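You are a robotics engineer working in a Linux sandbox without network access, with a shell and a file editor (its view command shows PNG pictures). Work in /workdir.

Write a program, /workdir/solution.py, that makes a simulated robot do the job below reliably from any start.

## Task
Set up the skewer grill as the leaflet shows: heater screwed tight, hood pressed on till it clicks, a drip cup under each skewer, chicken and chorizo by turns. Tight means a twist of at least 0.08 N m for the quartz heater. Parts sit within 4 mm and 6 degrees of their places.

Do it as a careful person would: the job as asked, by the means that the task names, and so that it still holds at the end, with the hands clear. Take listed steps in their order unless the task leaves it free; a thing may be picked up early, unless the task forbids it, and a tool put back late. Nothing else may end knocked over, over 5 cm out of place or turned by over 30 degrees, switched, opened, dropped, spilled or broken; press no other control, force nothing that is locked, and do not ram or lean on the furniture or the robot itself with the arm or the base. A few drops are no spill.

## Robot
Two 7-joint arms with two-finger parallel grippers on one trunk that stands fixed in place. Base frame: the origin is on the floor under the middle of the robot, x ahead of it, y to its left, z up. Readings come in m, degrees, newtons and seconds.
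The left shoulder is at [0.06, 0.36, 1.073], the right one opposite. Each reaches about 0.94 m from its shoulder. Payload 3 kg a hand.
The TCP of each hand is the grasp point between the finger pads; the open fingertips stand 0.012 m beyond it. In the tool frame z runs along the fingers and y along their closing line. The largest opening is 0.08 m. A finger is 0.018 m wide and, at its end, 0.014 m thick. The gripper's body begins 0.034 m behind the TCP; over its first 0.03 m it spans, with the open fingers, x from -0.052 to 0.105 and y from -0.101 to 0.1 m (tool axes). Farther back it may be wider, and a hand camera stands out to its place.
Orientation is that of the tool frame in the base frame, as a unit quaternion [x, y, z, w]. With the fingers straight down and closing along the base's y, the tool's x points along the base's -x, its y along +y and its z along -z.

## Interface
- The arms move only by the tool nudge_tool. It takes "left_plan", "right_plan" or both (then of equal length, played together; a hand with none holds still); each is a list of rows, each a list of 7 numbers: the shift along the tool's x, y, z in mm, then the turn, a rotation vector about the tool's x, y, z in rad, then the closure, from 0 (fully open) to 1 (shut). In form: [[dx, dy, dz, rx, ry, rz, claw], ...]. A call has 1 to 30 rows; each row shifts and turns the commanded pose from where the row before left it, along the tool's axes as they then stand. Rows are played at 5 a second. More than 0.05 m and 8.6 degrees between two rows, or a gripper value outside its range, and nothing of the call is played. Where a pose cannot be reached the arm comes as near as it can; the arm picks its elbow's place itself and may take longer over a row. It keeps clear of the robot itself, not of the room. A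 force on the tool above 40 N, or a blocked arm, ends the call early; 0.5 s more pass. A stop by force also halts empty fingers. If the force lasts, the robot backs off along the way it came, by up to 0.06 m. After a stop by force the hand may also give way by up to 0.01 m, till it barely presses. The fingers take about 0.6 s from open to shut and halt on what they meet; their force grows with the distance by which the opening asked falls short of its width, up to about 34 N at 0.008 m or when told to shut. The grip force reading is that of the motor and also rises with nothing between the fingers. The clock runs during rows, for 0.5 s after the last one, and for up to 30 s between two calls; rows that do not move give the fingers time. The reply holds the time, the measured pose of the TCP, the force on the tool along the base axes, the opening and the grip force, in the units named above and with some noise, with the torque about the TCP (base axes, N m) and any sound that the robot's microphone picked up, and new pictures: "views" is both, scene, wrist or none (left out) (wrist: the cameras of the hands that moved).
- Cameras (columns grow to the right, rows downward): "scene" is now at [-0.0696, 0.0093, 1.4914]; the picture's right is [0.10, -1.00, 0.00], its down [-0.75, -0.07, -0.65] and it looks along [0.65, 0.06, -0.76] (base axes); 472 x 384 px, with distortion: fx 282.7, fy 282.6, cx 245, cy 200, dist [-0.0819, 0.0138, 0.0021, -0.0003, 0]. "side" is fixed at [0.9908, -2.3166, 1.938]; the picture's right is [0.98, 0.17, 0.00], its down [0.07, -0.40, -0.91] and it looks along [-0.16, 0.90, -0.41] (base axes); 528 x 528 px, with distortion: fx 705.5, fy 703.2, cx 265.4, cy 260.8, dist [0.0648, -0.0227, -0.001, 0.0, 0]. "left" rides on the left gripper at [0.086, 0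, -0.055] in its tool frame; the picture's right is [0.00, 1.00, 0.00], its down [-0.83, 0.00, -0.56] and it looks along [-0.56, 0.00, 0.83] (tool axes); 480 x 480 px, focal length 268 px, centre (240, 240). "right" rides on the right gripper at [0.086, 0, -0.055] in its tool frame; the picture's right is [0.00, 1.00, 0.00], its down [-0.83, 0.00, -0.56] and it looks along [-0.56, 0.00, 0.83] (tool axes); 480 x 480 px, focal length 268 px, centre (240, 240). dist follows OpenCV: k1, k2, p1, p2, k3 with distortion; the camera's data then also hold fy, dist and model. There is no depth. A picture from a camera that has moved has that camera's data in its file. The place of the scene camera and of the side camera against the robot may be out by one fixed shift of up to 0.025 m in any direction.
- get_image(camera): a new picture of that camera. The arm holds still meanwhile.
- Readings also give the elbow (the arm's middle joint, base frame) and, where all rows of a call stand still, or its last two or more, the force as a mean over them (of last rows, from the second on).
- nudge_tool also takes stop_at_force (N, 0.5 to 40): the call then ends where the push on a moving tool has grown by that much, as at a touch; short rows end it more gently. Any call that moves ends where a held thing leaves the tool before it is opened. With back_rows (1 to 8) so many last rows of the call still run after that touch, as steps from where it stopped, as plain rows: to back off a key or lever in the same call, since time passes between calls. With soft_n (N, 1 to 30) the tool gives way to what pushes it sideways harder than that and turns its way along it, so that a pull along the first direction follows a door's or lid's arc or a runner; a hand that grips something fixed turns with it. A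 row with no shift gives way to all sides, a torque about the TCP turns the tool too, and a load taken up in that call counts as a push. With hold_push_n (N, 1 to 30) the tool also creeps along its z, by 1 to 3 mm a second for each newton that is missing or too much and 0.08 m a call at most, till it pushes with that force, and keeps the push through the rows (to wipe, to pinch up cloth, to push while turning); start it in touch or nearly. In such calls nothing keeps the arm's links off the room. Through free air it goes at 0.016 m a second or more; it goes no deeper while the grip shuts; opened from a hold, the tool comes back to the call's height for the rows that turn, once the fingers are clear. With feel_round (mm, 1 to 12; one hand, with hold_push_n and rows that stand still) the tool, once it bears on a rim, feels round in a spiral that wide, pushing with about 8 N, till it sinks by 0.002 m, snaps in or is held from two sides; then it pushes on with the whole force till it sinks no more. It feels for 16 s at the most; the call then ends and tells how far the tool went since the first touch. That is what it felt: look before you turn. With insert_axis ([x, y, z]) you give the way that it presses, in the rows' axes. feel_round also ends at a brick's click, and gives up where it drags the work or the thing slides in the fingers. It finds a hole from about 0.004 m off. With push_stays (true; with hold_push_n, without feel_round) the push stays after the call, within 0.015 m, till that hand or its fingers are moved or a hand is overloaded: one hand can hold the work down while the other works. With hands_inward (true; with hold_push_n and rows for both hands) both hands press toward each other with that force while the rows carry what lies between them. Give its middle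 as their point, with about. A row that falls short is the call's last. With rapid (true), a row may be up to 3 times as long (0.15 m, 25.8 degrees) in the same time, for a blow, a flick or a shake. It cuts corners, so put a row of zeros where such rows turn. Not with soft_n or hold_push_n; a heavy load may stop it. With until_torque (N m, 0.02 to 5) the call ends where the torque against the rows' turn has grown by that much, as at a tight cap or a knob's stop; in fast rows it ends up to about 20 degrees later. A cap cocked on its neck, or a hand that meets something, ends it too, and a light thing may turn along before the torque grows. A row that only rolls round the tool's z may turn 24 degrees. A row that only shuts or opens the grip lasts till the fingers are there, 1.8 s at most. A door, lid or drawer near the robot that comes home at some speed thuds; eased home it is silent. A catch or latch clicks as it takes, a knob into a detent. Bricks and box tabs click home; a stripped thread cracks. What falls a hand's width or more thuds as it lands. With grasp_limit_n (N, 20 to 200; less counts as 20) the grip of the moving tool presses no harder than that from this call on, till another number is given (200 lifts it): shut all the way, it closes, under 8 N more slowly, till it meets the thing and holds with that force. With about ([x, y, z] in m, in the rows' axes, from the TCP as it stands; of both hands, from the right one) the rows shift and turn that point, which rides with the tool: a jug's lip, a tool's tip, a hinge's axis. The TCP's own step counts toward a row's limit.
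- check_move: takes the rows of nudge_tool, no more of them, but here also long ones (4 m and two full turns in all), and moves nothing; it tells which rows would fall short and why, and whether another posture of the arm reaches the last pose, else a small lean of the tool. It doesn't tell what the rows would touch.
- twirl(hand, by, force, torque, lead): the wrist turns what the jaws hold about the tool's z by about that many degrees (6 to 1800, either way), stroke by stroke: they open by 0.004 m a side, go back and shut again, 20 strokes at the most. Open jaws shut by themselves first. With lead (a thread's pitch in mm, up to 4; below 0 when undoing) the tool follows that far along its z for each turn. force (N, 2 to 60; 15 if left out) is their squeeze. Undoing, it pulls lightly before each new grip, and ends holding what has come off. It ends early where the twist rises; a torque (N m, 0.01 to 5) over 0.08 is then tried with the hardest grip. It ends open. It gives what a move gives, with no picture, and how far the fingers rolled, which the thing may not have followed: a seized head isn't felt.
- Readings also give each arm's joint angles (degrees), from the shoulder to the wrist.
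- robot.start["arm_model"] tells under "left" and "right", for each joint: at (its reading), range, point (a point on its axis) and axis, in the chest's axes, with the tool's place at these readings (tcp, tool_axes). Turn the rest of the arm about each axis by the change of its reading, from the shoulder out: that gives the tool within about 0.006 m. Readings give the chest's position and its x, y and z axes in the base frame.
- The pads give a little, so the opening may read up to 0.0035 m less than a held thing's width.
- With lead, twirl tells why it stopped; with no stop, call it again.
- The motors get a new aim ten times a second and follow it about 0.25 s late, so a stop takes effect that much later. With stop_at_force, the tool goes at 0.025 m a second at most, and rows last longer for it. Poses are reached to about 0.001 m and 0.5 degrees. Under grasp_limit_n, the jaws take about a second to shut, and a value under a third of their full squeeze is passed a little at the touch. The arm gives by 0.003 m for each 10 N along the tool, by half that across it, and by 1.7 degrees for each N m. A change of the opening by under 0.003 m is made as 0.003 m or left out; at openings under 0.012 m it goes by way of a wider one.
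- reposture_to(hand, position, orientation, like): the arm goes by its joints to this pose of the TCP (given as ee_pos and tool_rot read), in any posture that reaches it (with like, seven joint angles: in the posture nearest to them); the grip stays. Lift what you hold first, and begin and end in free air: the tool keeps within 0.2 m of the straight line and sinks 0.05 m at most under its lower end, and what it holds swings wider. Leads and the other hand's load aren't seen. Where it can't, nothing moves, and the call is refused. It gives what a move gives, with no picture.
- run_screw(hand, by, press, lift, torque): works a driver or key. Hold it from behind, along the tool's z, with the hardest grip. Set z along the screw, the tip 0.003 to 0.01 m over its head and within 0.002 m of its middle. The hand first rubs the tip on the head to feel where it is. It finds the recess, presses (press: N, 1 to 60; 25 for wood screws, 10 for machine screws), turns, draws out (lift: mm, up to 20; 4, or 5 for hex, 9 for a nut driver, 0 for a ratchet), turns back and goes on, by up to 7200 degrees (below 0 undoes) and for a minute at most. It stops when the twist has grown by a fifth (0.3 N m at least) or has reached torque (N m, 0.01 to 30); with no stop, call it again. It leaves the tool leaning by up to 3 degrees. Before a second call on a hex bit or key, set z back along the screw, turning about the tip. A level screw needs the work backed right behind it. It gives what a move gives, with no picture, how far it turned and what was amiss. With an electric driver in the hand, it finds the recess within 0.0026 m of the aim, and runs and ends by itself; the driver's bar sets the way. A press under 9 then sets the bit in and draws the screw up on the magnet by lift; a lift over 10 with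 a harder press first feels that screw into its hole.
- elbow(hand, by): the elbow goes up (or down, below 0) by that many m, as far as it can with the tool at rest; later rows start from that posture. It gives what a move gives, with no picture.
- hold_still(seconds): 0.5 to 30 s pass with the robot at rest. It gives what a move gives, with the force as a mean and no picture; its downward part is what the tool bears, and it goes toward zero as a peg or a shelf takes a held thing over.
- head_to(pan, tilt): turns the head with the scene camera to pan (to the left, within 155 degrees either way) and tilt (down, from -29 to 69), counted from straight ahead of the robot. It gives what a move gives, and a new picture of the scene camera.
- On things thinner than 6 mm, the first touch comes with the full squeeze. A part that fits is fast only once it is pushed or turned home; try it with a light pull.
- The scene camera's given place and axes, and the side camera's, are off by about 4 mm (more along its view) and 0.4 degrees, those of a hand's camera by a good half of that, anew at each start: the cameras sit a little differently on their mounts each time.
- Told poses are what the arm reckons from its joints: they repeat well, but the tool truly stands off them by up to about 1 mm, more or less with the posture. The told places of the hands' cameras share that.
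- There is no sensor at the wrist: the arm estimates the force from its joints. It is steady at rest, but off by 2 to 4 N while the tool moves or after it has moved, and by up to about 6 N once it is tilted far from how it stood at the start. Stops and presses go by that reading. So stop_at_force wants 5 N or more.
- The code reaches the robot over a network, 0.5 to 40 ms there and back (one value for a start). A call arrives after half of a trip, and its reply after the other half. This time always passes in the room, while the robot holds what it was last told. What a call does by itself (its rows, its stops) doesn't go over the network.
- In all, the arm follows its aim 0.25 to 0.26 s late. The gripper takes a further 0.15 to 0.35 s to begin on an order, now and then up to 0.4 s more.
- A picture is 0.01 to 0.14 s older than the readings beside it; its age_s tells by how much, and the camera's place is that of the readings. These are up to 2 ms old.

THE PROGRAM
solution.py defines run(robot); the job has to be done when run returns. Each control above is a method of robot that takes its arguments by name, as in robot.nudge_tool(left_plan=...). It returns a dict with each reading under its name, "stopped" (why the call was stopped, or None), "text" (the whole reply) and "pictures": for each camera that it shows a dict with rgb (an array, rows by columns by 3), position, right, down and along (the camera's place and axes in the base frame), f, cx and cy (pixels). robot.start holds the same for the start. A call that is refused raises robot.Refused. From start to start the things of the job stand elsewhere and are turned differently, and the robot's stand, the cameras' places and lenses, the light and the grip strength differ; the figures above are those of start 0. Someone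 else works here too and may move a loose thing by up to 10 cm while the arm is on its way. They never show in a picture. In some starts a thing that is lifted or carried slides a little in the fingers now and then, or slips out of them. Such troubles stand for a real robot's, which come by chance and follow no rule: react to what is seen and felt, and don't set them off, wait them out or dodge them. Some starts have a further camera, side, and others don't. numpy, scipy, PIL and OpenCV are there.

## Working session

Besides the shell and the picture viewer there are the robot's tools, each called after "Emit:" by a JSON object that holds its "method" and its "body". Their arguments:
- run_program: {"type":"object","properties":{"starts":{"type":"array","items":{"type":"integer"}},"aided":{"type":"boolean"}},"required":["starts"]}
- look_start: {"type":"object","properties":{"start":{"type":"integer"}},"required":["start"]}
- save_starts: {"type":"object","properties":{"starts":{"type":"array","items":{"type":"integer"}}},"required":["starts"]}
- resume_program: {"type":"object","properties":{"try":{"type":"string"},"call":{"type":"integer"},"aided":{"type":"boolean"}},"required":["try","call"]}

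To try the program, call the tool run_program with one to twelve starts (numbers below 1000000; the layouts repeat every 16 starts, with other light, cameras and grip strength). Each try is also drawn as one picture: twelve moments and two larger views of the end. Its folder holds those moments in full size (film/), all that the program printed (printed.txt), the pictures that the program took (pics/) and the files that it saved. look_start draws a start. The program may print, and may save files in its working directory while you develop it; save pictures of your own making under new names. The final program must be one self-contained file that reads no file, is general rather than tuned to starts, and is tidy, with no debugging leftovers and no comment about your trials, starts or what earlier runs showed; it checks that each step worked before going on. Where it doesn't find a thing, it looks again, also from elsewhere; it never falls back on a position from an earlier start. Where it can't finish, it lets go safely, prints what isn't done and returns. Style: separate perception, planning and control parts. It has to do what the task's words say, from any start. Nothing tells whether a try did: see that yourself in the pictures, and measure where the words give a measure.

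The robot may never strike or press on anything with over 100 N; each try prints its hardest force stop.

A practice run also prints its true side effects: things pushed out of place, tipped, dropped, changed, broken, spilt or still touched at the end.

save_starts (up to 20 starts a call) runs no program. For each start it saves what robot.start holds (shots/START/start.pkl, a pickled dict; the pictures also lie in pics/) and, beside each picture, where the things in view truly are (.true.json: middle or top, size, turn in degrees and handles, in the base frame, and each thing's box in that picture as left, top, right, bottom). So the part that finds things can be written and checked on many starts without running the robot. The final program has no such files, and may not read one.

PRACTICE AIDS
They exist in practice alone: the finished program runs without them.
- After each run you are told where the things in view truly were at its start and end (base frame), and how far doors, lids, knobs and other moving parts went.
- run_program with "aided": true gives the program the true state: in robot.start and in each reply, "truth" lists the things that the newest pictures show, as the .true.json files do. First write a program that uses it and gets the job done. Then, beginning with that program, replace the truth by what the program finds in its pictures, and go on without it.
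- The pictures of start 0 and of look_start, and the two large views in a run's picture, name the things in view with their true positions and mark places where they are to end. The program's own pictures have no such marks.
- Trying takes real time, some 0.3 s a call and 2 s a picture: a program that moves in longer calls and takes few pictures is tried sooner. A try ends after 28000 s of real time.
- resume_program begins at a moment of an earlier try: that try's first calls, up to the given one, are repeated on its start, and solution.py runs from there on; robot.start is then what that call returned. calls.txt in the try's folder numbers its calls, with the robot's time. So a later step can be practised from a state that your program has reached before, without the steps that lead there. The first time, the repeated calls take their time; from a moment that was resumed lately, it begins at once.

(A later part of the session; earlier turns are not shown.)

```bash
cd /workdir && sed -n 1,290p src/c_plan.py
```

```text
# ======================================================================================
# Planning
# ======================================================================================

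UPPER_ARM, FOREARM, WRIST_BACK, WRIST_ASIDE = 0.3266, 0.3928, 0.207, 0.088
APPROACH = 0.07          # length of the last, straight way to a grip
HEADROOM = 0.03          # room under a part before it is lowered, in case it has slid in the fingers
FINGER_GAP = 6 * MM      # room on each side of a part when the fingers come and go
LEAST_CLEARANCE = 5 * MM
GOOD_CLEARANCE = 22 * MM
EASY_REACH = 0.66        # level distance from a shoulder up to which the hand can turn freely
AWKWARD = 8.0            # the cost from which a transfer is only taken if there is no better one
PULL = 0.04              # how far the base is drawn nearer when a hand cannot get behind it
FAR = 0.12               # distance from which a thing is not in the way


def arm_posture(side, pose):
    """Stretch from shoulder to wrist, wrist bend, forearm twist and wrist roll, elbow up."""
    to_flange = pose.p - WRIST_BACK * pose.z - SHOULDER[side]
    ahead = unit(to_flange * [1, 1, 0])
    across = np.cross(UP, ahead)
    guide = unit(ahead - 0.3 * UP)
    aside = unit(guide - (guide @ pose.z) * pose.z)
    to_wrist = to_flange - WRIST_ASIDE * aside
    stretch = norm(to_wrist)
    cosine = (stretch ** 2 + FOREARM ** 2 - UPPER_ARM ** 2) / (2 * stretch * FOREARM)
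    dip = np.arccos(min(cosine, 1.0)) - np.arcsin(to_wrist[2] / stretch) + np.radians(12.1)
    forearm = np.cos(dip) * ahead - np.sin(dip) * UP
    bend = np.degrees(np.arctan2(forearm @ aside, forearm @ pose.z))
    twist = np.degrees(np.arcsin(np.clip(across @ pose.z, -1, 1)))
    roll = wrap(SIDES[side] * azimuth_of([-aside @ pose.R[:, 0], -aside @ pose.R[:, 1]]), -45)
    return SHOULDER[side] + to_wrist, forearm, stretch, bend, twist, roll


def strain(side, pose):
    """How awkward a tool pose is for the arm; infinite where it cannot be taken."""
    _, _, stretch, bend, twist, roll = arm_posture(side, pose)
    if not (0.3 < stretch < 0.7175 and bend > -27 and abs(twist) < 50 and -190 < roll < 100):
        return np.inf
    return ((max(stretch - 0.685, 0) / 0.02) ** 2 + (twist / 35) ** 2 + (roll / 150) ** 2
            + (max(abs(roll + 45) - 120, 0) / 20) ** 2)


def box_points(x, y, z, spacing):
    """Points on the faces of a box, given in mm."""
    axes = [np.linspace(a, b, int(np.ceil(abs(b - a) / spacing)) + 1) for a, b in (x, y, z)]
    grid = np.array(list(product(*axes)))
    on_face = np.isin(grid[:, 0], x) | np.isin(grid[:, 1], y) | np.isin(grid[:, 2], z)
    return grid[on_face] * MM


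def ring_points(radius, heights, count):
    return np.array([radius * heading(360 * i / count) + h * UP for h in heights for i in range(count)]) * MM


@lru_cache(maxsize=None)
def hand_points(opening):
    """Points on the gripper in the tool frame: those of the fingertips, and all others."""
    half = opening / 2 / MM
    tips = [box_points((-9, 9), (s * half, s * (half + 14.5)), (-7, 12), 10) for s in (-1, 1)]
    rest = [box_points((-10, 10), (s * (half + 15), s * (half + 27)), (-36, -20), 12) for s in (-1, 1)]
    rest += [box_points((-20, 20), (-102, 102), (-125, -34), 21),
             box_points((-53, -29), (-18, 18), (-80, -44), 18),
             box_points((76, 99), (-13, 13), (-80, -50), 16),
             box_points((99, 112), (-13, 13), (-75, -62), 26),
             box_points((35, 75), (-5, 5), (-92, -76), 20),
             ring_points(45, range(-110, -200, -25), 14),
             box_points((25, 68), (25, 68), (-145, -115), 22)]
    return np.vstack(tips), np.vstack(rest)


@lru_cache(maxsize=None)
def part_points(kind):
    return np.vstack([np.zeros(3), *(ring_points(radius, np.linspace(bottom, top, int((top - bottom) / 15) + 2), 10)
                                     for _, _, radius, bottom, top in kind.hull)])


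class Obstacles:
    """The table top and the hulls of some things."""

    def __init__(self, table, things, shunned=()):
        self.table, self.shunned = table, shunned
        self.cylinders = np.array([(*thing.pose.outward(np.array([x, y, (bottom + top) / 2]) * MM), *thing.pose.z,
                                    radius * MM, (top - bottom) / 2 * MM)
                                   for thing in things for x, y, radius, bottom, top in thing.kind.hull]).reshape(-1, 8)

    @classmethod
    def of(cls, world, without=None, hands=()):
        return cls(world.table, [*world.parts(without), *world.sockets, *world.posts, *hands], world.shunned)

    @staticmethod
    def gaps(points, cylinders):
        middle, axis, (radius, half) = cylinders[:, :3], cylinders[:, 3:6], cylinders[:, 6:].T
        along = points @ axis.T - np.sum(middle * axis, axis=1)
        square = np.sum(points ** 2, axis=1)[:, None] - 2 * points @ middle.T + np.sum(middle ** 2, axis=1)
        out, over = np.sqrt(np.maximum(square - along ** 2, 0)) - radius, np.abs(along) - half
        return np.where((out > 0) & (over > 0), np.sqrt(out ** 2 + over ** 2), np.maximum(out, over))

    def distance(self, points, table=True):
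        """The least distance of these points from any obstacle, as far as it matters."""
        centre = points.mean(axis=0, keepdims=True)
        near = self.gaps(centre, self.cylinders)[0] < norm(points - centre).max() + FAR
        least = self.gaps(points, self.cylinders[near]).min(initial=FAR)
        return min(least, points[:, 2].min() - self.table) if table else least

    def failures(self, pose):
        """How often a tool pose like this one has failed."""
        return sum(norm(pose.p - other.p) < 0.015 and np.trace(pose.R.T @ other.R) > 2.95 for other in self.shunned)

    def clearance(self, side, pose, opening, load=None):
        """Room round the hand, wrist and load. Fingertips work close to things and need less."""
        tips, rest = hand_points(round(opening, 3))
        if load is not None:
            rest = np.vstack([rest, load.pose.outward(part_points(load.kind))])
        wrist, forearm, *_ = arm_posture(side, pose)
        across = unit(np.cross(UP, forearm))
        links = np.array([wrist - back * forearm + out * across
                          for back in (0, 0.06, 0.12) for out in (-0.06, 0, 0.06)])
        return min(self.distance(pose.outward(rest)), 3 * self.distance(pose.outward(tips) + 4 * MM * UP),
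                   self.distance(links) - 0.055)


@dataclass(frozen=True)
class Grip:
    """How the tool stands to a part: at which of its holds, tilted, short of its axis, and turned about it."""
    kind: Kind
    hold: int = 0
    tilt: float = 0.0
    short: float = 0.0
    azimuth: float = 0.0

    @property
    def width(self):
        return self.kind.holds[self.hold][1] * MM

    @property
    def opening(self):
        return self.width + 2 * FINGER_GAP

    def tool_pose(self, thing, table):
        upright = align(UP, thing.pose.z)
        pose = Pose(thing.point(self.kind.holds[self.hold][0]) - self.short * upright @ heading(self.azimuth),
                    upright @ tool_axes(self.azimuth, self.tilt))
        lowest = pose.outward(hand_points(round(self.opening, 3))[0])[:, 2].min()
        return pose.raised(max(table + 2.5 * MM - lowest, 0.0))

    def reaches(self, thing, tool):
        """Whether the pads cover enough of the part's axis; the table may keep them off it."""
        heights = np.clip(self.kind.holds[self.hold][0] + np.arange(-10, 11), 1, self.kind.length - 1)
        x, _, z = tool.inward(thing.pose.p + np.outer(np.unique(heights) * MM, thing.pose.z)).T / MM
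        return np.sum((np.abs(x) < 8) & (z < 10)) >= 4


@dataclass(frozen=True)
class Transfer:
    """One hand takes a part with one grip and sets it down with another turn of the same grip."""
    cost: float
    side: str
    thing: Thing
    target: Thing
    take: Grip
    put: Grip
    early: float = 0.0   # height over its target at which the part is let go
    slot: Slot = None    # the slot that the target belongs to, if it is on the grill

    @property
    def entry(self):
        """The length of the guided way down to the target."""
        kind = self.target.kind
        return kind.entry * MM if self.slot or kind in SKEWERS and self.target.lean < 8 else 0.0

    def hover(self, table):
        """The tool pose from which the part is lowered."""
        return self.put.tool_pose(self.target, table).raised(self.entry + HEADROOM)


def rise_of(thing, obstacles):
    """How far a part has to go straight up to come free of what it stands in or on."""
    points = thing.pose.outward(part_points(thing.kind))
    rises = np.arange(0.015, 0.2, 0.01)
    return next((rise for rise in rises if obstacles.distance(points + rise * UP) > 8 * MM), rises[-1])


def way_cost(side, poses, opening, obstacles):
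    """The cost of a few tool poses that a hand has to pass through."""
    cost = 0.0
    for pose in poses:
        cost = max(cost, strain(side, pose))
        if cost == np.inf:
            return cost
    room = GOOD_CLEARANCE
    for pose in poses:
        room = min(room, obstacles.clearance(side, pose, opening))
        if room < LEAST_CLEARANCE:
            return np.inf
    return cost + ((GOOD_CLEARANCE - room) / (7 * MM)) ** 2


def best_grip(side, thing, grip, obstacles, rise):
    """The cheapest turn of a grip about a part that is to rise, or come down, by so much."""
    best = (np.inf, None)
    upright = align(UP, thing.pose.z)
    for azimuth in range(0, 360, 6):
        if (upright @ tool_axes(azimuth, grip.tilt))[2, 2] > -0.5:
            continue
        grip = replace(grip, azimuth=azimuth)
        pose = grip.tool_pose(thing, obstacles.table)
        if strain(side, pose) < best[0] and grip.reaches(thing, pose):
            way = [pose, pose.raised(rise / 2), pose.raised(rise), pose.backed(APPROACH)]
            cost = way_cost(side, way, grip.opening, obstacles) + (pose.R[2, 1] / 0.2) ** 2
            cost += AWKWARD * obstacles.failures(pose)
            if cost < best[0]:
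                best = (cost, grip)
    return best


def best_put(side, target, grip, obstacles, rise):
    """Cost, grip and height of release. A cup on its spindle may slide down the last bit."""
    on_spindle = target.kind is CUP and target.lean < 1 and target.pose.p[2] > obstacles.table + 0.03
    best = (np.inf, None, 0.0)
    for early in (0.0, 0.008, 0.016, 0.022) if on_spindle else (0.0,):
        if best[0] > 100 * early:
            cost, put = best_grip(side, target.shifted(early * UP), grip, obstacles, rise - early)
            if cost + 100 * early < best[0]:
                best = (cost + 100 * early, put, early)
    return best


def usual_grips(kind):
    """The grips with which a part can be put on, each with its cost."""
    return [(0.1 * rank + (short / 3) ** 2, Grip(kind, tilt=tilt, short=np.copysign(short, tilt) * MM))
            for short in (0, 4, 8) if short < kind.holds[0][1] / 3 for rank, tilt in enumerate(kind.tilts)]


def all_grips(kind):
    return [(0.0, Grip(kind, hold, tilt)) for hold in range(len(kind.holds)) for tilt in range(-180, 180, 6)]


def overreach(points):
    """By how much places lie farther out than an arm reaches with ease."""
    return np.maximum(np.min([norm((points - at)[..., :2]) for at in SHOULDER.values()], axis=0) - EASY_REACH, 0)


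class Planner:
    """Chooses transfers in the world as it is believed to be now."""

    def __init__(self, world):
        self.world = world
        self.room_for, self.best_take = lru_cache(None)(self.room_for), lru_cache(None)(self.best_take)

    def room_for(self, thing, without):
        """The obstacles round a part, and how far it rises or comes down among them."""
        obstacles = Obstacles.of(self.world, without)
        return obstacles, rise_of(thing, obstacles) + HEADROOM

    def best_take(self, side, thing, grip):
        return best_grip(side, thing, grip, *self.room_for(thing, thing))

    def transfer(self, things, target, grips):
        """The best way to bring one of these parts to the target in one go, or None."""
        best, least = None, np.inf
        at_target = self.room_for(target, things[0] if len(things) == 1 else None)
        put_with = lru_cache(None)(lambda side, grip: best_put(side, target, grip, *at_target))
        for (grip_cost, grip), side in product(grips, SIDES):
            put_cost = 0.0
            for thing in things:
                if grip_cost + put_cost >= least:
                    break
                take_cost, take = self.best_take(side, thing, grip)
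                if grip_cost + take_cost < least:
                    put_cost, put, early = put_with(side, grip)
                    if grip_cost + take_cost + put_cost < least:
                        least = grip_cost + take_cost + put_cost
                        best = Transfer(least, side, thing, target, take, put, early)
        return best

    def spots(self, room, cost):
        """A few bare spots of the table with so much room round them, the cheapest first."""
        obstacles, chosen = Obstacles.of(self.world), []
        for spot in sorted(self.world.bare, key=cost):
            if all(norm(spot - other) > 0.07 for other in chosen) and obstacles.distance(spot[None], False) > room:
                chosen.append(spot)
        return chosen[:5]

    def stand_up(self, thing):
        """A transfer that sets a fallen part upright, or tilts it so far that it falls upright, or None."""
        kind = thing.kind
        if kind in SKEWERS:
```

```bash
cd /workdir && sed -n 291,545p src/c_plan.py
```

```text
            targets = [Thing(kind, socket.pose.raised(RACK_FLOOR * MM)) for socket in self.world.sockets]
            targets = [target for target in targets if not any(overlap(target, t) for t in self.world.loose)]
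            choices = [targets]
        else:
            spots = self.spots(0.06, lambda spot: self.inconvenience(spot, thing))[:3]
            choices = [[resting(kind, spot, lean, azimuth) for azimuth in range(0, 360, 45 if lean else 360)]
                       for lean in (0, *kind.rights) for spot in spots]
        return self.first_easy(thing, choices)

    def lay_nearer(self, thing):
        """A transfer that lays a fallen part down so that it can be stood up afterward, or None."""
        kind = thing.kind
        for spot in self.spots(kind.length * MM / 2 + 0.02, lambda spot: self.inconvenience(spot, thing))[:3]:
            targets = [resting(kind, spot, kind.rests[0], azimuth) for azimuth in range(0, 360, 45)]
            transfers = [self.transfer([thing], target, all_grips(kind)) for target in targets]
            for transfer in sorted(filter(None, transfers), key=attrgetter("cost")):
                if self.stand_up(transfer.target):
                    return transfer
        return None

    def inconvenience(self, spot, thing):
        return norm(spot - thing.middle) + 4 * overreach(spot) + 4 * max(0.15 - self.world.inland(spot), 0)

    def first_easy(self, thing, choices):
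        """The best transfer to a target of the first choice, or of later ones as long as it is awkward."""
        best = None
        for targets in choices:
            transfers = [best, *(self.transfer([thing], target, all_grips(thing.kind)) for target in targets)]
            best = min(filter(None, transfers), key=attrgetter("cost"), default=None)
            if best and best.cost < AWKWARD:
                break
        return best

    def change_hands(self, things, seat):
        """A transfer to a spot between the arms from which a part can go on to its seat, or None."""
        grips = usual_grips(seat.kind)
        for spot in self.spots(0.06, lambda spot: max(norm(spot - at) for at in SHOULDER.values())):
            parked = Thing(seat.kind, Pose(spot))
            transfer = self.transfer([parked], seat, grips) and self.transfer(things, parked, grips)
            if transfer:
                return transfer
        return None

    def toward(self, slot):
        """The next transfer toward filling a slot, or None. Parts that have fallen are cleared first."""
        seat, spare = self.world.seat(slot), self.world.spare(slot.kind)
        fallen = [thing for thing in spare if thing.lean > 8 or thing.pose.p[2] > self.world.table + 0.025]
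        standing = [thing for thing in spare if thing not in fallen]
        for things in filter(None, [*([thing] for thing in fallen), standing]):
            transfer = self.transfer(things, seat, usual_grips(slot.kind))
            if transfer:
                return replace(transfer, slot=slot)
            if things is standing and slot.kind not in SKEWERS:
                transfer = self.change_hands(things, seat)
            elif things is not standing:
                transfer = self.stand_up(*things) or self.lay_nearer(*things)
            if transfer:
                return transfer
        return None

    def hold(self, thing, tilts):
        """The side and the grip with which a thing on the grill is best held where it is, or None."""
        world = self.world
        obstacles = Obstacles(world.table, [other for other in world.parts() + world.posts if not other.sits_at(thing)])
        options = [(*best_grip(side, thing, Grip(thing.kind, tilt=tilt), obstacles, 0.0), side)
                   for side, tilt in product(SIDES, tilts)]
        _, grip, side = min(options, key=itemgetter(0))
        return grip and (side, grip)

    def can_serve(self, slot, most):
        """Whether a hand gets to a slot at less than this cost."""
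        seat = self.world.seat(slot)
        return any(cost + best_put(side, seat, grip, *self.room_for(seat, None))[0] < most
                   for (cost, grip), side in product(usual_grips(slot.kind), SIDES) if cost < most)

    def pull(self):
        """A spindle by which the base can be drawn a little nearer, and the shift, or None."""
        base = self.world.base
        others = Obstacles(0.0, [*self.world.loose, *self.world.sockets, *self.world.posts])
        rim = base.pose.outward(ring_points(BASE.hull[0][2], (5, 30), 72))
        for spindle in sorted(SPINDLES, key=lambda spindle: norm(base.pose.outward(spindle * MM)[:2]))[:2]:
            shift = PULL * unit(base.pose.R @ spindle)
            if self.world.inland(rim + shift).min() > 0 and others.distance(rim + shift) > LEAST_CLEARANCE:
                return Thing(SPINDLE, Pose(base.pose.outward((spindle + PLATE_TOP * UP) * MM))), shift
        return None


def carrying_pose(tool, held, target):
    """The tool pose at which a part, held as it is now, stands at its target."""
    rotation = align(held.pose.z, target.pose.z)
    return Pose(target.pose.p + rotation @ (tool.p - held.pose.p), rotation @ tool.R)


def view_pose(target, distance, azimuth, tilt):
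    """The tool pose from which the hand camera looks at a point."""
    axes = tool_axes(azimuth, tilt)
    return Pose(target - axes @ (CAMERA_ALONG * distance + CAMERA_PLACE), axes)


def lookouts(side, farther=False):
    """Tool poses at shoulder height from which one hand sees its half of the table. The last is the outermost."""
    spots = (((0.76, 0.14, 15, 10), (0.70, 0.16, -70, 10), (0.76, 0.36, -15, 10)) if farther else
             ((0.60, 0.10, 15, 12), (0.66, 0.22, -35, 5), (0.62, 0.34, -10, 10)))
    return [Pose(np.array([x, SIDES[side] * y, SHOULDER[side][2]]), tool_axes(SIDES[side] * azimuth, tilt))
            for x, y, azimuth, tilt in spots]


def close_views(side, base):
    """Tool poses from which one hand sees the base from several sides."""
    return [view_pose(base.point(50), distance, SIDES[side] * azimuth, tilt)
            for distance, azimuth, tilt in ((0.3, 10, 25), (0.22, -35, 30), (0.24, -90, 10), (0.24, -35, 0))]


def views_round(side, place):
    """Tool poses at shoulder height from which one hand looks at a place from three sides."""
    ahead = azimuth_of(place - SHOULDER[side])
    poses = [view_pose(place, 0.33, ahead + SIDES[side] * azimuth, -10) for azimuth in (45, -10, -75)]
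    return [pose for pose in poses if strain(side, pose) < AWKWARD]


def plan_watch(world, side, busy=()):
    """Where an idle hand waits with its camera on the grill, out of the way of the other hand's poses."""
    for distance, azimuth in ((0.27, 72), (0.33, 76), (0.39, 78), (0.45, 78)):
        towards = -SIDES[side] * azimuth
        pose = Pose(world.base.point(300) - distance * heading(towards), tool_axes(towards, 15))
        hand = Obstacles(0.0, [Thing(hand_kind(80), pose)])
        if strain(side, pose) < np.inf and all(hand.clearance(OTHER[side], at, 0.08) > 0.05 for at in busy):
            break
    return pose


TURN_SCALE = 0.25   # metres of a way that one radian of turning counts as


def to_state(side, pose):
    """A pose as six numbers: place, turn about the vertical as the wrist counts it, and swing."""
    swing = align(-UP, pose.z)
    middle = azimuth_of(pose.p - SHOULDER[side]) + SIDES[side] * arm_posture(side, pose)[-1]
    azimuth = wrap(azimuth_of(-(swing.T @ pose.R)[:, 0]), middle)
    swing = Rotation.from_matrix(swing).as_rotvec() @ turn(UP, azimuth)
    return np.r_[pose.p, TURN_SCALE * np.radians(azimuth), TURN_SCALE * swing[:2]]


def to_pose(state):
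    swing = Rotation.from_rotvec(np.r_[state[4:] / TURN_SCALE, 0]).as_matrix()
    return Pose(state[:3], turn(UP, np.degrees(state[3] / TURN_SCALE)) @ swing @ FINGERS_DOWN)


def between(a, b, step):
    """States from a (left out) to b, at most one step apart."""
    return np.linspace(a, b, int(norm(b - a) / step) + 2)[1:]


class Router:
    """Finds ways through free air for one hand. A load is carried low, within reach and off the table's edges."""

    def __init__(self, world, side, opening, other_hand, load=None):
        self.world, self.side, self.opening, self.load = world, side, opening, load
        self.obstacles = Obstacles.of(world, hands=[other_hand])
        self.ends, self.wanted, self.most_strain = [], GOOD_CLEARANCE, 0.0
        self.random = np.random.default_rng(0)

    def room(self, pose):
        return self.obstacles.clearance(self.side, pose, self.opening, self.load)

    def free(self, state):
        """Near the ends of the way a state needs little more room than they have."""
        pose = to_pose(state)
        needed = min(self.wanted, *(min(room - MM, LEAST_CLEARANCE) + 0.25 * norm((state - end)[[0, 1, 3]])
                                    for end, room in self.ends))
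        reached = norm(state - self.ends[0][0]) < 0.08 or strain(self.side, pose) < self.most_strain
        return reached and self.room(pose) >= needed

    def clear(self, *corners):
        states = np.vstack([between(a, b, 0.015) for a, b in zip(corners, corners[1:])])
        return all(map(self.free, self.random.permutation(states)))

    def route(self, start, end):
        """The states at the corners of a way from start to end, or None."""
        a, b = to_state(self.side, start), to_state(self.side, end)
        self.ends = [(a, self.room(start)), (b, self.room(end))]
        self.most_strain = max(strain(self.side, start), strain(self.side, end)) + 2
        for self.wanted in (GOOD_CLEARANCE, 12 * MM, 7 * MM):
            way = self.level_way(a, b) or self.explore(a, b)
            if way:
                return self.relax(way) if self.load else self.straighten(way)
        return None

    def level_way(self, a, b):
        """The lowest way that goes up, then level with a bulge to one side, then down."""
        aside = np.r_[unit(np.cross(UP, (b - a)[:3])), 0, 0, 0]
        for rise, bulge in product(np.arange(0, 0.31, 0.02), (0, 0.06, -0.06, 0.12, -0.12, 0.18, -0.18)):
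            top_a, top_b = (np.r_[end[:2], max(a[2], b[2]) + rise, end[3:]] for end in (a, b))
            way = [a, top_a, *(top_a + share * (top_b - top_a) + bulge * aside for share in (0.35, 0.8)), top_b, b]
            if self.clear(*way):
                return way
        return None

    def explore(self, a, b):
        """Grows a random tree from each end till they meet, and straightens the way found."""
        trees = [[[a]], [[b]]]
        low, high = np.minimum(a, b) - [0.2, 0.2, 0, 0.15, 0, 0], np.maximum(a, b) + [0.1, 0.2, 0.25, 0.15, 0, 0]
        for count in range(600):
            branch = self.grow(trees[count % 2], self.random.uniform(low, high))
            other = self.grow(trees[1 - count % 2], branch[-1])
            if np.allclose(branch[-1], other[-1]):
                way = branch + other[-2::-1]
                return self.straighten(way[::-1] if count % 2 else way)
        return None

    def grow(self, tree, aim):
        branch = tree[np.argmin(norm(np.array([branch[-1] for branch in tree]) - aim))]
        for state in between(branch[-1], aim, 0.029):
            if not self.clear(branch[-1], state):
                break
            branch = branch + [state]
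            tree.append(branch)
        return branch

    def straighten(self, way):
        corners, at = [way[0]], 0
        while at < len(way) - 1:
            at = next((i for i in range(len(way) - 1, at, -1) if self.clear(way[at], way[i])), at + 1)
            corners.append(way[at])
        return corners

    def risk(self, *corners):
        """The length of a way, counted more where it would be worse if the load fell."""
        total = 0.0
        for a, b in zip(corners, corners[1:]):
            ends = [to_pose(state).outward(self.load.pose.outward(part_points(self.load.kind))) for state in (a, b)]
            places = np.linspace(*(np.r_[points.mean(axis=0)[:2], points[:, 2].min()] for points in ends), 9)
            height = np.maximum(places[:, 2] - self.world.table, 0)
            exposure = 1 + 20 * overreach(places) + 6 * ramp(self.world.inland(places), 0.06 + height, 0)
            total += norm(b - a) * np.mean((0.015 + height) * exposure)
        return total

    def relax(self, way):
        """Shifts the corners of a way at random as long as that makes it less risky."""
        way = list(way)
        while len(way) < 6:
            longest = np.argmax(norm(np.diff(way, axis=0)))
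            way.insert(longest + 1, (way[longest] + way[longest + 1]) / 2)
        for scale in np.geomspace(0.08, 0.01, 900):
            first, count = self.random.integers(1, len(way) - 1), self.random.integers(1, 3)
            piece = way[first - 1:first + count + 1]
            shift = scale * self.random.normal(size=6) * (self.random.random(6) < [0.7, 0.7, 0.7, 0.3, 0, 0])
            moved = [piece[0], *(state + shift for state in piece[1:-1]), piece[-1]]
            if self.risk(*moved) < self.risk(*piece) and self.clear(*moved):
                way[first - 1:first + count + 1] = moved
        for at in range(len(way) - 2, 0, -1):
            before, corner, after = way[at - 1:at + 2]
            if self.risk(before, after) < 1.05 * self.risk(before, corner, after) and self.clear(before, after):
                del way[at]
        return way
```

```bash
cd /workdir && cat src/d_ctl.py
```

```text
# ======================================================================================
# Control
# ======================================================================================

FULL_OPENING = 0.08
EMPTY_GRIP = 0.008                     # an opening that is less than any part's width
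ELBOW_UP = [0, 10, 0, 115, 0, 55, 0]   # joint angles of an arm that reaches straight ahead


class Setback(Exception):
    """A step did not work; the job looks again, near the lost part if there is one, and retries."""

    def __init__(self, reason, lost=None):
        super().__init__(reason)
        self.lost = lost


class Arm:
    """One arm. Every move starts from the pose that was last measured."""

    def __init__(self, robot, side):
        self.robot, self.side = robot, side
        self.reply = robot.start
        self.closure = self.closure_for(self.opening)
        self.load = None           # the part in the fingers, with its pose in the tool frame
        self.at_part = False       # whether the fingers have gone in round a part
        self.heard_click = False   # since the fingers last shut

    @staticmethod
    def closure_for(opening):
        return float(np.clip(1 - opening / FULL_OPENING, 0, 1))

    @property
    def pose(self):
        return Pose(np.array(self.reply[f"{self.side}_ee_pos"]),
                    Rotation.from_quat(self.reply[f"{self.side}_tool_rot"]).as_matrix())

    @property
    def opening(self):
        return self.reply[f"{self.side}_gripper_width"]

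    @property
    def hand(self):
        return Thing(hand_kind(round(self.opening / MM)), self.pose)

    @property
    def held(self):
        return Thing(self.load.kind, self.pose @ self.load.pose)

    @held.setter
    def held(self, thing):
        self.load = Thing(thing.kind, self.pose.inverse() @ thing.pose)

    def call(self, control, **arguments):
        """Runs one of the robot's controls, and returns why it stopped early, or None."""
        try:
            self.reply = control(**arguments)
        except self.robot.Refused as refusal:
            raise Setback(f"a move was refused: {refusal}") from refusal
        self.heard_click |= any(sound in str(self.reply.get("heard")) for sound in ("snap", "click"))
        if self.load and ("left the tool" in str(self.reply["stopped"]) or self.opening < EMPTY_GRIP):
            lost, self.load, self.at_part = self.held, None, False
            raise Setback(f"the {lost.kind.name} left the fingers", lost)
        return self.reply["stopped"]

    def picture(self):
        return self.robot.get_image(camera=self.side)["pictures"][self.side]

    def play(self, poses, **options):
        """Plays one row for each pose, and returns why it stopped early, or None."""
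        rows = []
        for before, after in zip([self.pose, *poses], poses):
            step = before.inverse() @ after
            rows.append([*map(float, step.p / MM), *map(float, Rotation.from_matrix(step.R).as_rotvec()), self.closure])
        for first in range(0, len(rows), 30):
            stopped = self.call(self.robot.nudge_tool, **{f"{self.side}_plan": rows[first:first + 30]}, **options)
            if stopped:
                return stopped
        return None

    def line(self, goal, step):
        return [to_pose(state) for state in between(to_state(self.side, self.pose), to_state(self.side, goal), step)]

    def travel(self, corners, lead_in=()):
        """Follows a way through free air, easing into and out of its corners."""
        step = 0.028 if self.load else 0.035
        poses = list(lead_in)
        for a, b in zip(corners, corners[1:]):
            if norm(b - a) > MM:
                shares = np.linspace(0, np.pi, int(np.pi / 2 * norm(b - a) / step) + 3)[1:]
                poses += [to_pose(a + (b - a) * (1 - np.cos(share)) / 2) for share in shares]
        stopped = self.play(poses + [to_pose(corners[-1])])
        if stopped:
            raise Setback(f"a move was stopped: {stopped}")

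    def settle(self, goal, tolerance=0.35 * MM):
        """Takes out what is left between the tool and a pose close by."""
        for _ in range(3):
            if norm(to_state(self.side, self.pose) - to_state(self.side, goal)) < 3 * tolerance \
                    and norm(self.pose.p - goal.p) < tolerance:
                break
            if self.feel(goal, 10):
                raise Setback("the hand met something")
        if norm(self.pose.p - goal.p) > 3 * MM + tolerance:
            raise Setback("the arm does not reach its aim")

    def feel(self, goal, force, step=0.005):
        """Moves straight toward a pose; True if it met this force on the way."""
        return bool(self.play(self.line(goal, step) + [goal], stop_at_force=force))

    def slide(self, goal):
        """Moves straight to a pose, out of a tight place."""
        self.travel([to_state(self.side, self.pose), to_state(self.side, goal)])

    def unfold(self, pose):
        """Goes to a pose in free air by the joints, which puts the elbow up."""
        self.call(self.robot.reposture_to, hand=self.side, position=pose.p.tolist(),
                  orientation=Rotation.from_matrix(pose.R).as_quat().tolist(), like=ELBOW_UP)

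    @property
    def twisted(self):
        """Whether the shoulder joints have wound against each other."""
        return abs(self.reply[f"{self.side}_joint angles"][2]) > 70

    def mind_elbow(self):
        """Raises the elbow if it has sunk to one side."""
        across = unit(np.cross(UP, arm_posture(self.side, self.pose)[0] - SHOULDER[self.side]))
        if abs((self.reply[f"{self.side}_elbow"] - SHOULDER[self.side]) @ across) > 0.1:
            with suppress(Setback):
                self.call(self.robot.elbow, hand=self.side, by=0.1)

    def open_to(self, opening):
        self.load, self.closure = None, self.closure_for(opening)
        if abs(self.opening - min(opening, FULL_OPENING)) > MM:
            self.play([self.pose] * 2)

    def shut(self):
        self.closure, self.heard_click = 1.0, False
        self.play([self.pose] * 2, grasp_limit_n=200)

    def twirl(self, **how):
        opening = self.opening
        stopped = self.call(self.robot.twirl, hand=self.side, **how)
        self.open_to(opening)
        return stopped
```

```bash
cd /workdir && cat src/e_job.py; cat src/z_dev.py src/y_drop.py
```

```text
# ======================================================================================
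# The job
# ======================================================================================

TRIES = 6            # for each step
TOUCH = 6            # N: the force that counts as a touch
CLICK_FORCE = 30     # N: the most with which the hood is pressed
PULL_FORCE = 30      # N: the most with which the base is drawn
HEATER_TORQUE = 0.2  # N m: well over the 0.08 that counts as tight
HEATER_PITCH = 4     # mm


class NoWay(Setback):
    """A hand cannot get to a pose; it has not moved."""


class Job:
    def __init__(self, robot):
        self.arms = {side: Arm(robot, side) for side in SIDES}
        self.mounts = {side: Pose(np.zeros(3)) for side in SIDES}
        self.world = World()
        self.under_way = None      # the transfer whose part is in the fingers
        self.vacated = []          # places from which a part was seen to be gone
        self.pulled = False        # whether the base has been drawn nearer
        self.heater_depth = None   # how far the heater was last seen to be screwed in
        self.hood_clicked = False

    def run(self):
        steps = [("finding the parts", self.get_ready)]
        fastenings = {HEATER: ("screwing the heater tight", self.screw_heater),
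                      HOOD: ("pressing the hood on", self.press_hood)}
        for slot in SLOTS:
            steps.append((f"putting on the {slot}", partial(self.fill, slot)))
            steps += [fastenings[slot.kind]] if slot.kind in fastenings else []
        while steps and self.attempt(*steps[0]):
            steps.pop(0)
        with suppress(Setback):
            self.free_hands()
            for arm in self.arms.values():
                self.go(arm, lookouts(arm.side)[-1])
        print("Not done: " + ", ".join(name for name, _ in steps) if steps else "The grill is set up.")

    def attempt(self, name, step):
        """Does a step; after a setback it frees the hands, looks over the table and tries again."""
        for earlier in range(TRIES):
            try:
                if earlier:
                    self.free_hands()
                    self.survey()
                step()
                return True
            except Setback as setback:
                print(f"Setback in {name}: {setback}")
                if setback.lost:
                    self.world.lost_at = setback.lost.middle
        return False

    # ---- moving and looking

    def way(self, arm, start, end, load):
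        way = Router(self.world, arm.side, arm.opening, self.arms[OTHER[arm.side]].hand, load).route(start, end)
        if way is None:
            raise NoWay(f"the {arm.side} hand has no free way")
        return way

    def go(self, arm, pose):
        if norm(to_state(arm.side, arm.pose) - to_state(arm.side, pose)) > 5 * MM:
            arm.travel(self.way(arm, arm.pose, pose, arm.load))
            arm.mind_elbow()
            arm.settle(pose, 3 * MM)

    def retire(self, arm, pose):
        """Sends an empty hand to a pose in the open, and unwinds its arm there."""
        self.go(arm, pose)
        arm.open_to(FULL_OPENING)
        if arm.twisted:
            arm.unfold(pose)

    def look(self, arm):
        return View(arm.picture(), arm.pose, arm.opening, self.mounts[arm.side], [self.arms[OTHER[arm.side]].hand])

    def make_room(self, side, busy):
        """Sends the other hand to where it can watch without being in the way of these poses."""
        self.retire(self.arms[OTHER[side]], plan_watch(self.world, OTHER[side], busy))

    def look_from(self, poses_for):
        """Views from both hands, at those of their poses that they can get to."""
        views = []
        for arm in sorted(self.arms.values(), key=lambda arm: SIDES[arm.side] * arm.pose.p[1]):
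            self.retire(self.arms[OTHER[arm.side]], lookouts(OTHER[arm.side])[-1])
            for pose in poses_for(arm.side):
                with suppress(NoWay):
                    self.go(arm, pose)
                    arm.open_to(FULL_OPENING)
                    views.append(self.look(arm))
        return views

    def survey(self):
        """Looks over the table, and from more places as long as something is missing."""
        world, views, base = self.world, [], None
        rounds = [lookouts, partial(lookouts, farther=True)]
        if world.lost_at is not None:
            rounds.insert(1, partial(views_round, place=np.r_[world.lost_at[:2], world.table + 0.05]))
        for poses_for in rounds:
            views += self.look_from(poses_for)
            base = find_base(views, world)
            if base:
                world.base, world.table = base, world.table or base.pose.p[2]
                if take_stock(views, world, fallen_too=poses_for is not lookouts):
                    return
        if base is None:
            raise Setback("the base is not in sight")

    def calibrate(self, arm):
        """Finds from close views of the base how the hand's camera is mounted, and where the label is."""
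        world, views = self.world, []
        poses = close_views(arm.side, world.base)
        self.make_room(arm.side, poses)
        for pose in poses:
            with suppress(NoWay):
                self.go(arm, pose)
                views.append(self.look(arm))
        others = world.parts(world.base)
        if len(views) < 3:
            raise Setback("the base cannot be seen from close by")
        correction, base, _ = mount_error(views, world.base, others)
        for view in views:
            view.pose = view.pose @ correction
            seen = track([view], base, others)
            if seen is None or norm(seen.pose.p - base.pose.p) > 3 * MM:
                raise Setback("the base has moved")
        self.mounts[arm.side] = self.mounts[arm.side] @ correction
        world.base = with_label_in_front(views, base, others)
        return base.pose.p[2]

    def watch_grill(self, arm, *in_front):
        """Views of the grill from both hands, which agree on where the base is."""
        world = self.world
        views = [self.look(arm), self.look(self.arms[OTHER[arm.side]])]
        others = [*world.parts(world.base), *in_front]
        own, side = (paint_fit([view], world.base, others)[1] > 0.3 and track([view], world.base, others)
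                     for view in views)
        if own or side and norm(side.pose.p - world.base.pose.p) > 3 * MM:
            world.base = own or side
        elif not side:
            world.base = find_base(views, world) or world.base
        if side:
            views[1].pose = world.base.pose @ side.pose.inverse() @ views[1].pose
        return views

    def check_places(self, view):
        """Makes sure that no loose part is gone from a place that the view shows."""
        for thing in self.world.loose:
            if all(norm(thing.middle - place) > 0.01 for place in self.vacated) \
                    and vanished(view, thing, self.world.parts(thing)):
                self.vacated.append(thing.middle)
                raise Setback(f"a {thing.kind.name} has been moved")

    # ---- handling parts

    def reach(self, arm, thing, grip):
        """Brings the open fingers round a part, and returns the part as it is seen there."""
        world = self.world
        others = [other for other in world.parts() if other.kind is not thing.kind or not overlap(thing, other)]
        arm.open_to(grip.opening)
        self.go(arm, grip.tool_pose(thing, world.table).backed(APPROACH))
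        views = [self.look(arm)]
        thing = track(views, thing, others)
        if thing is None:
            raise Setback(f"the {grip.kind.name} is not where it was")
        self.check_places(views[0])
        arm.at_part = True
        if arm.feel(grip.tool_pose(thing, world.table), TOUCH + 2):
            raise Setback(f"the hand met something on its way to the {grip.kind.name}")
        views.append(self.look(arm))
        near = track(views[1:], thing, others)
        if near is None or norm(near.middle - thing.middle) > FINGER_GAP:
            raise Setback(f"the {grip.kind.name} is not between the fingers")
        thing = track(views, near, others) or near
        arm.settle(grip.tool_pose(thing, world.table), 0.6 * MM)
        return thing

    @staticmethod
    def shut_on(arm, grip):
        arm.shut()
        if abs(arm.opening - grip.width) > 5 * MM:
            raise Setback(f"the fingers do not hold the {grip.kind.name} as they should")

    def grasp(self, arm, thing, grip):
        self.shut_on(arm, grip)
        across = arm.pose.R[:, 1]
        arm.held = thing.shifted((arm.pose.p - grip.tool_pose(thing, self.world.table).p) @ across * across)

    def release(self, arm):
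        arm.open_to(arm.opening + (9 * MM if arm.closure == 1 else 0))
        arm.at_part = False
        arm.slide(arm.pose.backed(APPROACH))

    def lower(self, arm, transfer):
        """Lowers the held part, under both cameras, till it sits at its target."""
        world, kind, entry = self.world, arm.load.kind, transfer.entry
        touches = 0
        for _ in range(9):
            views = self.watch_grill(arm, arm.held)
            target = (world.seat(transfer.slot) if transfer.slot else transfer.target).shifted(transfer.early * UP)
            held = track_held(views, arm.held, arm.pose, world.parts())
            if held is None:
                raise Setback(f"the {kind.name} is not seen in the fingers")
            arm.held = held
            offset = held.pose.p - target.pose.p
            height, miss = offset[2], norm(offset[:2])
            threaded = kind is CUP and touches > 1 and miss < 2.5 * MM and height + transfer.early < 30 * MM
            if held.sits_at(target) or threaded:
                return
            goal = carrying_pose(arm.pose, held, target)
            if miss > 3 * MM and height < entry + 5 * MM:
                arm.slide(arm.pose.raised(entry + 15 * MM - height))
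                height = entry + 15 * MM
            if miss > 8 * MM:
                self.go(arm, goal.raised(height))
                continue
            arm.settle(goal.raised(height + (1.5 * MM if touches else 0)))
            depth = 25 * MM if height > 0.1 else 0.0 if transfer.early else -4 * MM
            touches += arm.feel(goal.raised(depth), TOUCH + min(touches, 3), 0.005 if height > 0.1 else 0.003)
        raise Setback(f"the {kind.name} does not go into its place")

    def carry_out(self, transfer):
        world, arm = self.world, self.arms[transfer.side]
        take = transfer.take.tool_pose(transfer.thing, world.table)
        put = transfer.put.tool_pose(transfer.target, world.table)
        self.make_room(arm.side, [take, take.raised(0.15), put, put.raised(0.15)])
        thing = self.reach(arm, transfer.thing, transfer.take)
        world.loose.remove(transfer.thing)
        lifted = arm.pose.raised(rise_of(thing, Obstacles.of(world)))
        load = Thing(thing.kind, arm.pose.inverse() @ thing.pose)
        way = self.way(arm, lifted, transfer.hover(world.table), load)
        self.grasp(arm, thing, transfer.take)
        self.under_way = replace(transfer, thing=thing)
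        arm.travel(way, lead_in=arm.line(lifted, 0.008))
        self.lower(arm, transfer)
        if transfer.slot == Slot(HOOD):
            self.click(arm)
        self.release(arm)
        views = self.watch_grill(arm, transfer.target)
        seen = track(views, world.seat(transfer.slot) if transfer.slot else transfer.target, world.parts())
        if seen:
            world.add(seen)
            for view in views:
                self.check_places(view)
        else:
            world.lost_at = transfer.target.middle
            self.survey()

    def shun(self, transfer):
        """Notes the end of a transfer at which it failed, so that another grip is tried there next."""
        carried = self.arms[transfer.side].load is not None
        grip, thing = (transfer.put, transfer.target) if carried else (transfer.take, transfer.thing)
        self.world.shunned.append(grip.tool_pose(thing, self.world.table).raised(carried * transfer.early))

    def pull_base(self):
        """Draws the base a little nearer by one of its spindles. False if there is no room for that."""
        world, planner = self.world, Planner(self.world)
        pull = planner.pull()
        hold = pull and planner.hold(pull[0], SPINDLE.tilts)
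        if not hold:
            return False
        (spindle, shift), (side, grip) = pull, hold
        arm, on_base = self.arms[side], world.base.pose.inverse() @ grip.tool_pose(spindle, world.table)
        self.make_room(side, [world.base.pose @ on_base, (world.base.pose @ on_base).backed(APPROACH).shifted(shift)])
        arm.open_to(grip.opening)
        self.go(arm, (world.base.pose @ on_base).backed(APPROACH))
        self.watch_grill(arm)
        if norm(arm.pose.p - (world.base.pose @ on_base).backed(APPROACH).p) > 0.01:
            raise Setback("the base has moved")
        arm.at_part = True
        arm.settle(world.base.pose @ on_base, MM)
        self.shut_on(arm, grip)
        arm.feel(arm.pose.shifted(shift), PULL_FORCE, 0.003)
        self.release(arm)
        self.pulled = True
        self.survey()
        return True

    def put_back(self, arm):
        """Sets the held part down where it came from or, failing that, on what is under it."""
        back = replace(self.under_way, target=self.under_way.thing, put=self.under_way.take, early=0.0, slot=None)
        try:
            self.go(arm, back.hover(self.world.table))
            self.lower(arm, back)
        except Setback:
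            if not arm.load:
                raise
            arm.feel(arm.pose.raised(self.world.table - arm.pose.p[2]), TOUCH)
            self.world.lost_at = arm.held.middle
        self.world.loose.append(arm.held)
        self.release(arm)

    def free_hands(self):
        """Puts back what a hand holds, and brings both hands out into the open."""
        for arm in self.arms.values():
            if arm.load:
                self.put_back(arm)
            elif arm.at_part:
                self.release(arm)

    # ---- the steps

    def get_ready(self):
        if self.world.base is None:
            for arm in self.arms.values():
                rest = lookouts(arm.side)[-1]
                arm.slide(arm.pose.raised(max(rest.p[2] - arm.pose.p[2], 0)))
                arm.unfold(rest)
            self.survey()
        self.world.table = np.mean([self.calibrate(arm) for arm in self.arms.values()])
        self.survey()

    def fill(self, slot):
        for _ in range(8):
            if slot in self.world.filled:
                return
            if not self.world.spare(slot.kind):
                raise Setback(f"no {slot.kind.name} is in sight")
            if not Planner(self.world).can_serve(slot, np.inf if self.pulled else AWKWARD) and self.pull_base():
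                continue
            transfer = Planner(self.world).toward(slot)
            if transfer is None:
                raise Setback(f"the {slot.kind.name} cannot be taken as it lies")
            try:
                self.carry_out(transfer)
            except Setback as setback:
                if not setback.lost:
                    self.shun(transfer)
                raise
        raise Setback(f"the {slot.kind.name} does not stay in its place")

    def hold_in_place(self, slot, tilts, depth=0.0):
        """Brings open fingers round a part on the grill, which has sunk by this depth."""
        while not (plan := Planner(self.world).hold(self.world.seat(slot), tilts)):
            if not self.pull_base():
                raise Setback(f"the {slot} is out of reach")
        seat, (side, grip) = self.world.seat(slot).shifted(-depth * UP), plan
        pose = grip.tool_pose(seat, self.world.table)
        self.make_room(side, [pose, pose.backed(APPROACH)])
        return self.arms[side], self.reach(self.arms[side], seat, grip), grip

    def screw_heater(self):
        """Turns the heater till it takes the torque, and sees that it is down. A jammed one is eased first."""
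        world = self.world
        arm, _, _ = self.hold_in_place(Slot(HEATER), (0,), self.heater_depth or 0.0)
        if self.heater_depth is not None:
            arm.twirl(by=-120, force=20, lead=-HEATER_PITCH)
        for _ in range(3):
            stopped = arm.twirl(by=1100, force=20, torque=HEATER_TORQUE, lead=HEATER_PITCH)
            if stopped:
                break
        self.release(arm)
        self.heater_depth = depth_sunk(self.watch_grill(arm), world.seat(Slot(HEATER)), [world.base])
        if "torque asked for" not in str(stopped) or (self.heater_depth or 0.0) < (HEATER.sink - 3) * MM:
            raise Setback("the heater is not screwed home")

    def click(self, arm):
        """Presses the held hood down, unless it has clicked already."""
        if not arm.heard_click:
            arm.feel(arm.pose.raised(-0.018), CLICK_FORCE, MM)
        self.hood_clicked = arm.heard_click

    def press_hood(self):
        if not self.hood_clicked:
            arm, hood, grip = self.hold_in_place(Slot(HOOD), HOOD.tilts)
            self.grasp(arm, hood, grip)
            self.click(arm)
            self.release(arm)
        if not self.hood_clicked:
            raise Setback("the hood did not click")


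def run(robot):
    Job(robot).run()


import pickle,time,sys,traceback
np.set_printoptions(suppress=True,precision=1,linewidth=200)
_K={'red grill base':BASE,'quartz heater':HEATER,'slotted heater guard':GUARD,'guard hood':HOOD,'drip cup':CUP,'chicken skewer':CHICKEN,'chorizo skewer':CHORIZO}
_S=dict(n=0,truth=[],t=0,job=None,calls=0)
def _ser(t): return t and (t.kind.name,t.pose.p,t.pose.R)
def _err(t):
    c=[x for x in _S['truth'] if _K.get(x['name']) is t.kind]
    if not c: return ''
    x=min(c,key=lambda x:norm(t.middle-x['centre']));return f" err {(t.middle-x['centre'])/MM} tilt {x['tilt']}"
def _p(*a): print(f"[{_S['t']:.0f} p{_S['n']} c{_S['calls']}]",*a)
def _picture(s):
    r=s.robot.get_image(camera=s.side);_S['n']+=1;_S['calls']+=1;j=_S['job'];w=j.world
    T=_S['T']=r.get('truth',[]);_S['truth']=T+[x for x in _S['truth'] if x.get('n')==_S['n']-1]
    for x in T:x['n']=_S['n']
    tag=sys._getframe(3).f_code.co_name
    o=j.arms[OTHER[s.side]]
    pickle.dump({**s.reply,**{k:v for k,v in o.reply.items() if k.startswith(o.side)},**r,'mount':(j.mounts[s.side].p,j.mounts[s.side].R),'mounts':{h:(m.p,m.R) for h,m in j.mounts.items()},
      'world':dict(base=_ser(w.base),table=w.table,filled=[(x.kind.name,x.spindle) for x in w.filled],loose=[_ser(t) for t in w.loose],sockets=[_ser(t) for t in w.sockets],posts=[_ser(t) for t in w.posts],bare=w.bare,edges=w.edges,lost_at=w.lost_at),
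      'held':[_ser(a.held) for a in j.arms.values() if a.load]},open(f"p{_S['n']:03d}_{tag}.pkl",'wb'))
    return r['pictures'][s.side]
Arm.picture=_picture
_call=Arm.call
def _c(s,control,**k):
    _S['calls']+=1;e0=s.reply[s.side+'_elbow']
    try: return _call(s,control,**k)
    except Setback as e:
        _p('   call setback',e,s.pose.p/MM);raise
    finally:
        r=s.reply;_S['t']=r['time_s']
        if 'hand' in k: _p('   ',s.side,{a:b for a,b in k.items() if a in('by','like')},'elbow',e0,r[s.side+'_elbow'],r[s.side+'_joint angles'],r['stopped'],r.get('fingers rolled',''))
        elif r['stopped'] or r.get('heard'): _p('    stop',str(r['stopped'])[:50],r.get('heard',''),s.pose.p/MM,r[s.side+'_wrist_force'])
        for a in r:
            if 'reach' in a and 'by' not in k:_p('    SHORT',a,str(r[a])[:200],r[s.side+'_joint angles'])
        if abs(r[s.side+'_elbow'][1])>0.52:_p('    ELBOW',s.side,r[s.side+'_elbow'])
Arm.call=_c
_locate=locate;_C=[]
def locate(views,thing,*a):
    f,c=_locate(views,thing,*a);_C.append(float(c));return f,c
def _wrap(fn):
    def g(views,thing,*a):
        _C.clear();f=fn(views,thing,*a);who=sys._getframe(1).f_code.co_name;c=max(_C)
        if not f and who=='take_stock':pass
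        elif not f: _p(f'     {who} {thing.kind.name} v{len(views)} UNSEEN',' '.join(f'{x:.2f}' for x in _C),_err(thing))
        elif c<0.75 or norm(f.middle-thing.middle)>2.5*MM or who in('lower','carry_out'):
            _p(f'     {who} {f.kind.name} v{len(views)}',' '.join(f'{x:.2f}' for x in _C),f'moved {(f.middle-thing.middle)/MM} lean {f.lean:.1f}'+_err(f))
        return f
    return g
_identify=identify
def identify(*a):
    n=len(_C);f,c=_identify(*a);del _C[n:];_C.append(float(c));return f,c
track=_wrap(track);track_held=_wrap(track_held)
_find=find
def find(views,kind,count,searches,known):
    _C.clear();t0=time.process_time();r=_find(views,kind,count,searches,known)
    _p(f'     find {kind.name} {len(r)}/{count} searches {len(searches)} {time.process_time()-t0:.0f}s',' '.join(f'{x:.2f}' for x in sorted(_C)[::-1][:count+2]));return r
_ts=take_stock
def take_stock(views,world,*a,**k):
    t0=time.process_time();old=list(world.loose);r=_ts(views,world,*a,**k)
    _p(f'  stock {r} {time.process_time()-t0:.0f}s table {world.table:.4f} posts {len(world.posts)} bare {len(world.bare)} base {world.base.pose.p/MM} yaw {azimuth_of(world.base.pose.R[:,0]):.0f}'+_err(world.base),'missing',[(k.name,world.missing(k)) for k in PARTS if world.missing(k)])
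    for t in world.loose:
        if old and not any(norm(t.middle-o.middle)<0.008 for o in old):_p('   NEW',t.kind.name,t.middle/MM,f'lean {t.lean:.0f} az {azimuth_of(t.pose.z):.0f}',_err(t))
    seen={}
    for v in views:
        for x in v.T:seen[(x['name'],*np.round(x['centre'],2))]=x
    for x in seen.values():
        k=_K.get(x['name'])
        if k and not any(t.kind is k and norm(t.middle-x['centre'])<0.013 for t in world.parts()):_p('   TRUTH unfound',k.name,x['centre'],x['tilt'])
    return r
_look=Job.look
def _lk(s,arm):
    v=_look(s,arm);v.T=_S['T'];return v
Job.look=_lk
_co=Job.carry_out
def _carry(s,t):
    _p(f'TRANSFER {t.slot or t.thing.kind.name+" to table"} {t.side} cost {t.cost:.1f} from {t.thing.middle/MM} lean {t.thing.lean:.0f} to {t.target.middle/MM} lean {t.target.lean:.0f} hold {t.take.hold} tilt {t.take.tilt} short {t.take.short} az {t.take.azimuth}>{t.put.azimuth} early {t.early}');_co(s,t)
Job.carry_out=_carry
def run(robot):
    j=_S['job']=Job(robot);t0=time.process_time();out=sys.stdout;sys.stdout=open('log.txt','w',buffering=1)
    try: j.run()
    except Exception: traceback.print_exc(file=sys.stdout)
    _p('END cpu',round(time.process_time()-t0),{h:m.p/MM for h,m in j.mounts.items()});sys.stdout=out
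    print(''.join(l for l in open('log.txt') if not l.startswith('['))[-600:]+' '*3000)

import os,random as _r
DROP={'heater':0.4,'guard':0.4,'hood':0.4,'cup':0.3,'chicken':0.6,'chorizo':0.6}
_play=Arm.play;_D=dict(done=set())
def _dplay(s,poses,**o):
    f=sys._getframe(1);j=_S['job']
    if f.f_code.co_name=='travel' and len(f.f_locals['lead_in']) and j.under_way.slot and j.under_way.slot not in _D['done'] and j.under_way.thing.lean<8:
        _D['done'].add(j.under_way.slot)
        if _r.random()<DROP[s.load.kind.name]:
            n0=len(f.f_locals['lead_in']);k=_r.randint(max(n0-1,1),min(len(poses)-2,n0+30));first=max(0,k-24)
            if first:_play(s,poses[:first])
            P=poses[first:k+4];rows=[]
            for i,(a,b) in enumerate(zip([s.pose,*P],P)):
                st=a.inverse()@b;rows.append([*map(float,st.p/MM),*map(float,Rotation.from_matrix(st.R).as_rotvec()),1.0 if i+first<k else s.closure_for(s.opening+0.006)])
            kind=s.load.kind;at=poses[k].outward(s.load.pose.p);load,s.load=s.load,None
            s.call(s.robot.nudge_tool,**{s.side+'_plan':rows});s.at_part=False;s.closure=rows[-1][-1]
            _p(f'DROP {kind.name} row {k}/{len(poses)} foot {at/MM}')
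            raise Setback(f'the {kind.name} was let go',Thing(kind,s.pose@load.pose))
    return _play(s,poses,**o)
Arm.play=_dplay
_att=Job.attempt
def _attempt(s,name,step):
    n=[0]
    def st():
        try: step()
        except Setback as e:
            if 'cannot be taken' in str(e) or 'is in sight' in str(e):
                print('GIVEUP',name,e);_p('GIVEUP',name,e);w=s.world;slot=step.args[0]
                return
            raise
    if 'screw' in name and Slot(HEATER) not in s.world.filled or 'hood' in name and Slot(GUARD) not in s.world.filled or 'press' in name and Slot(HOOD) not in s.world.filled:return True
    if not _att(s,name,st):_p('GIVEUP tries',name)
    return True
Job.attempt=_attempt
```

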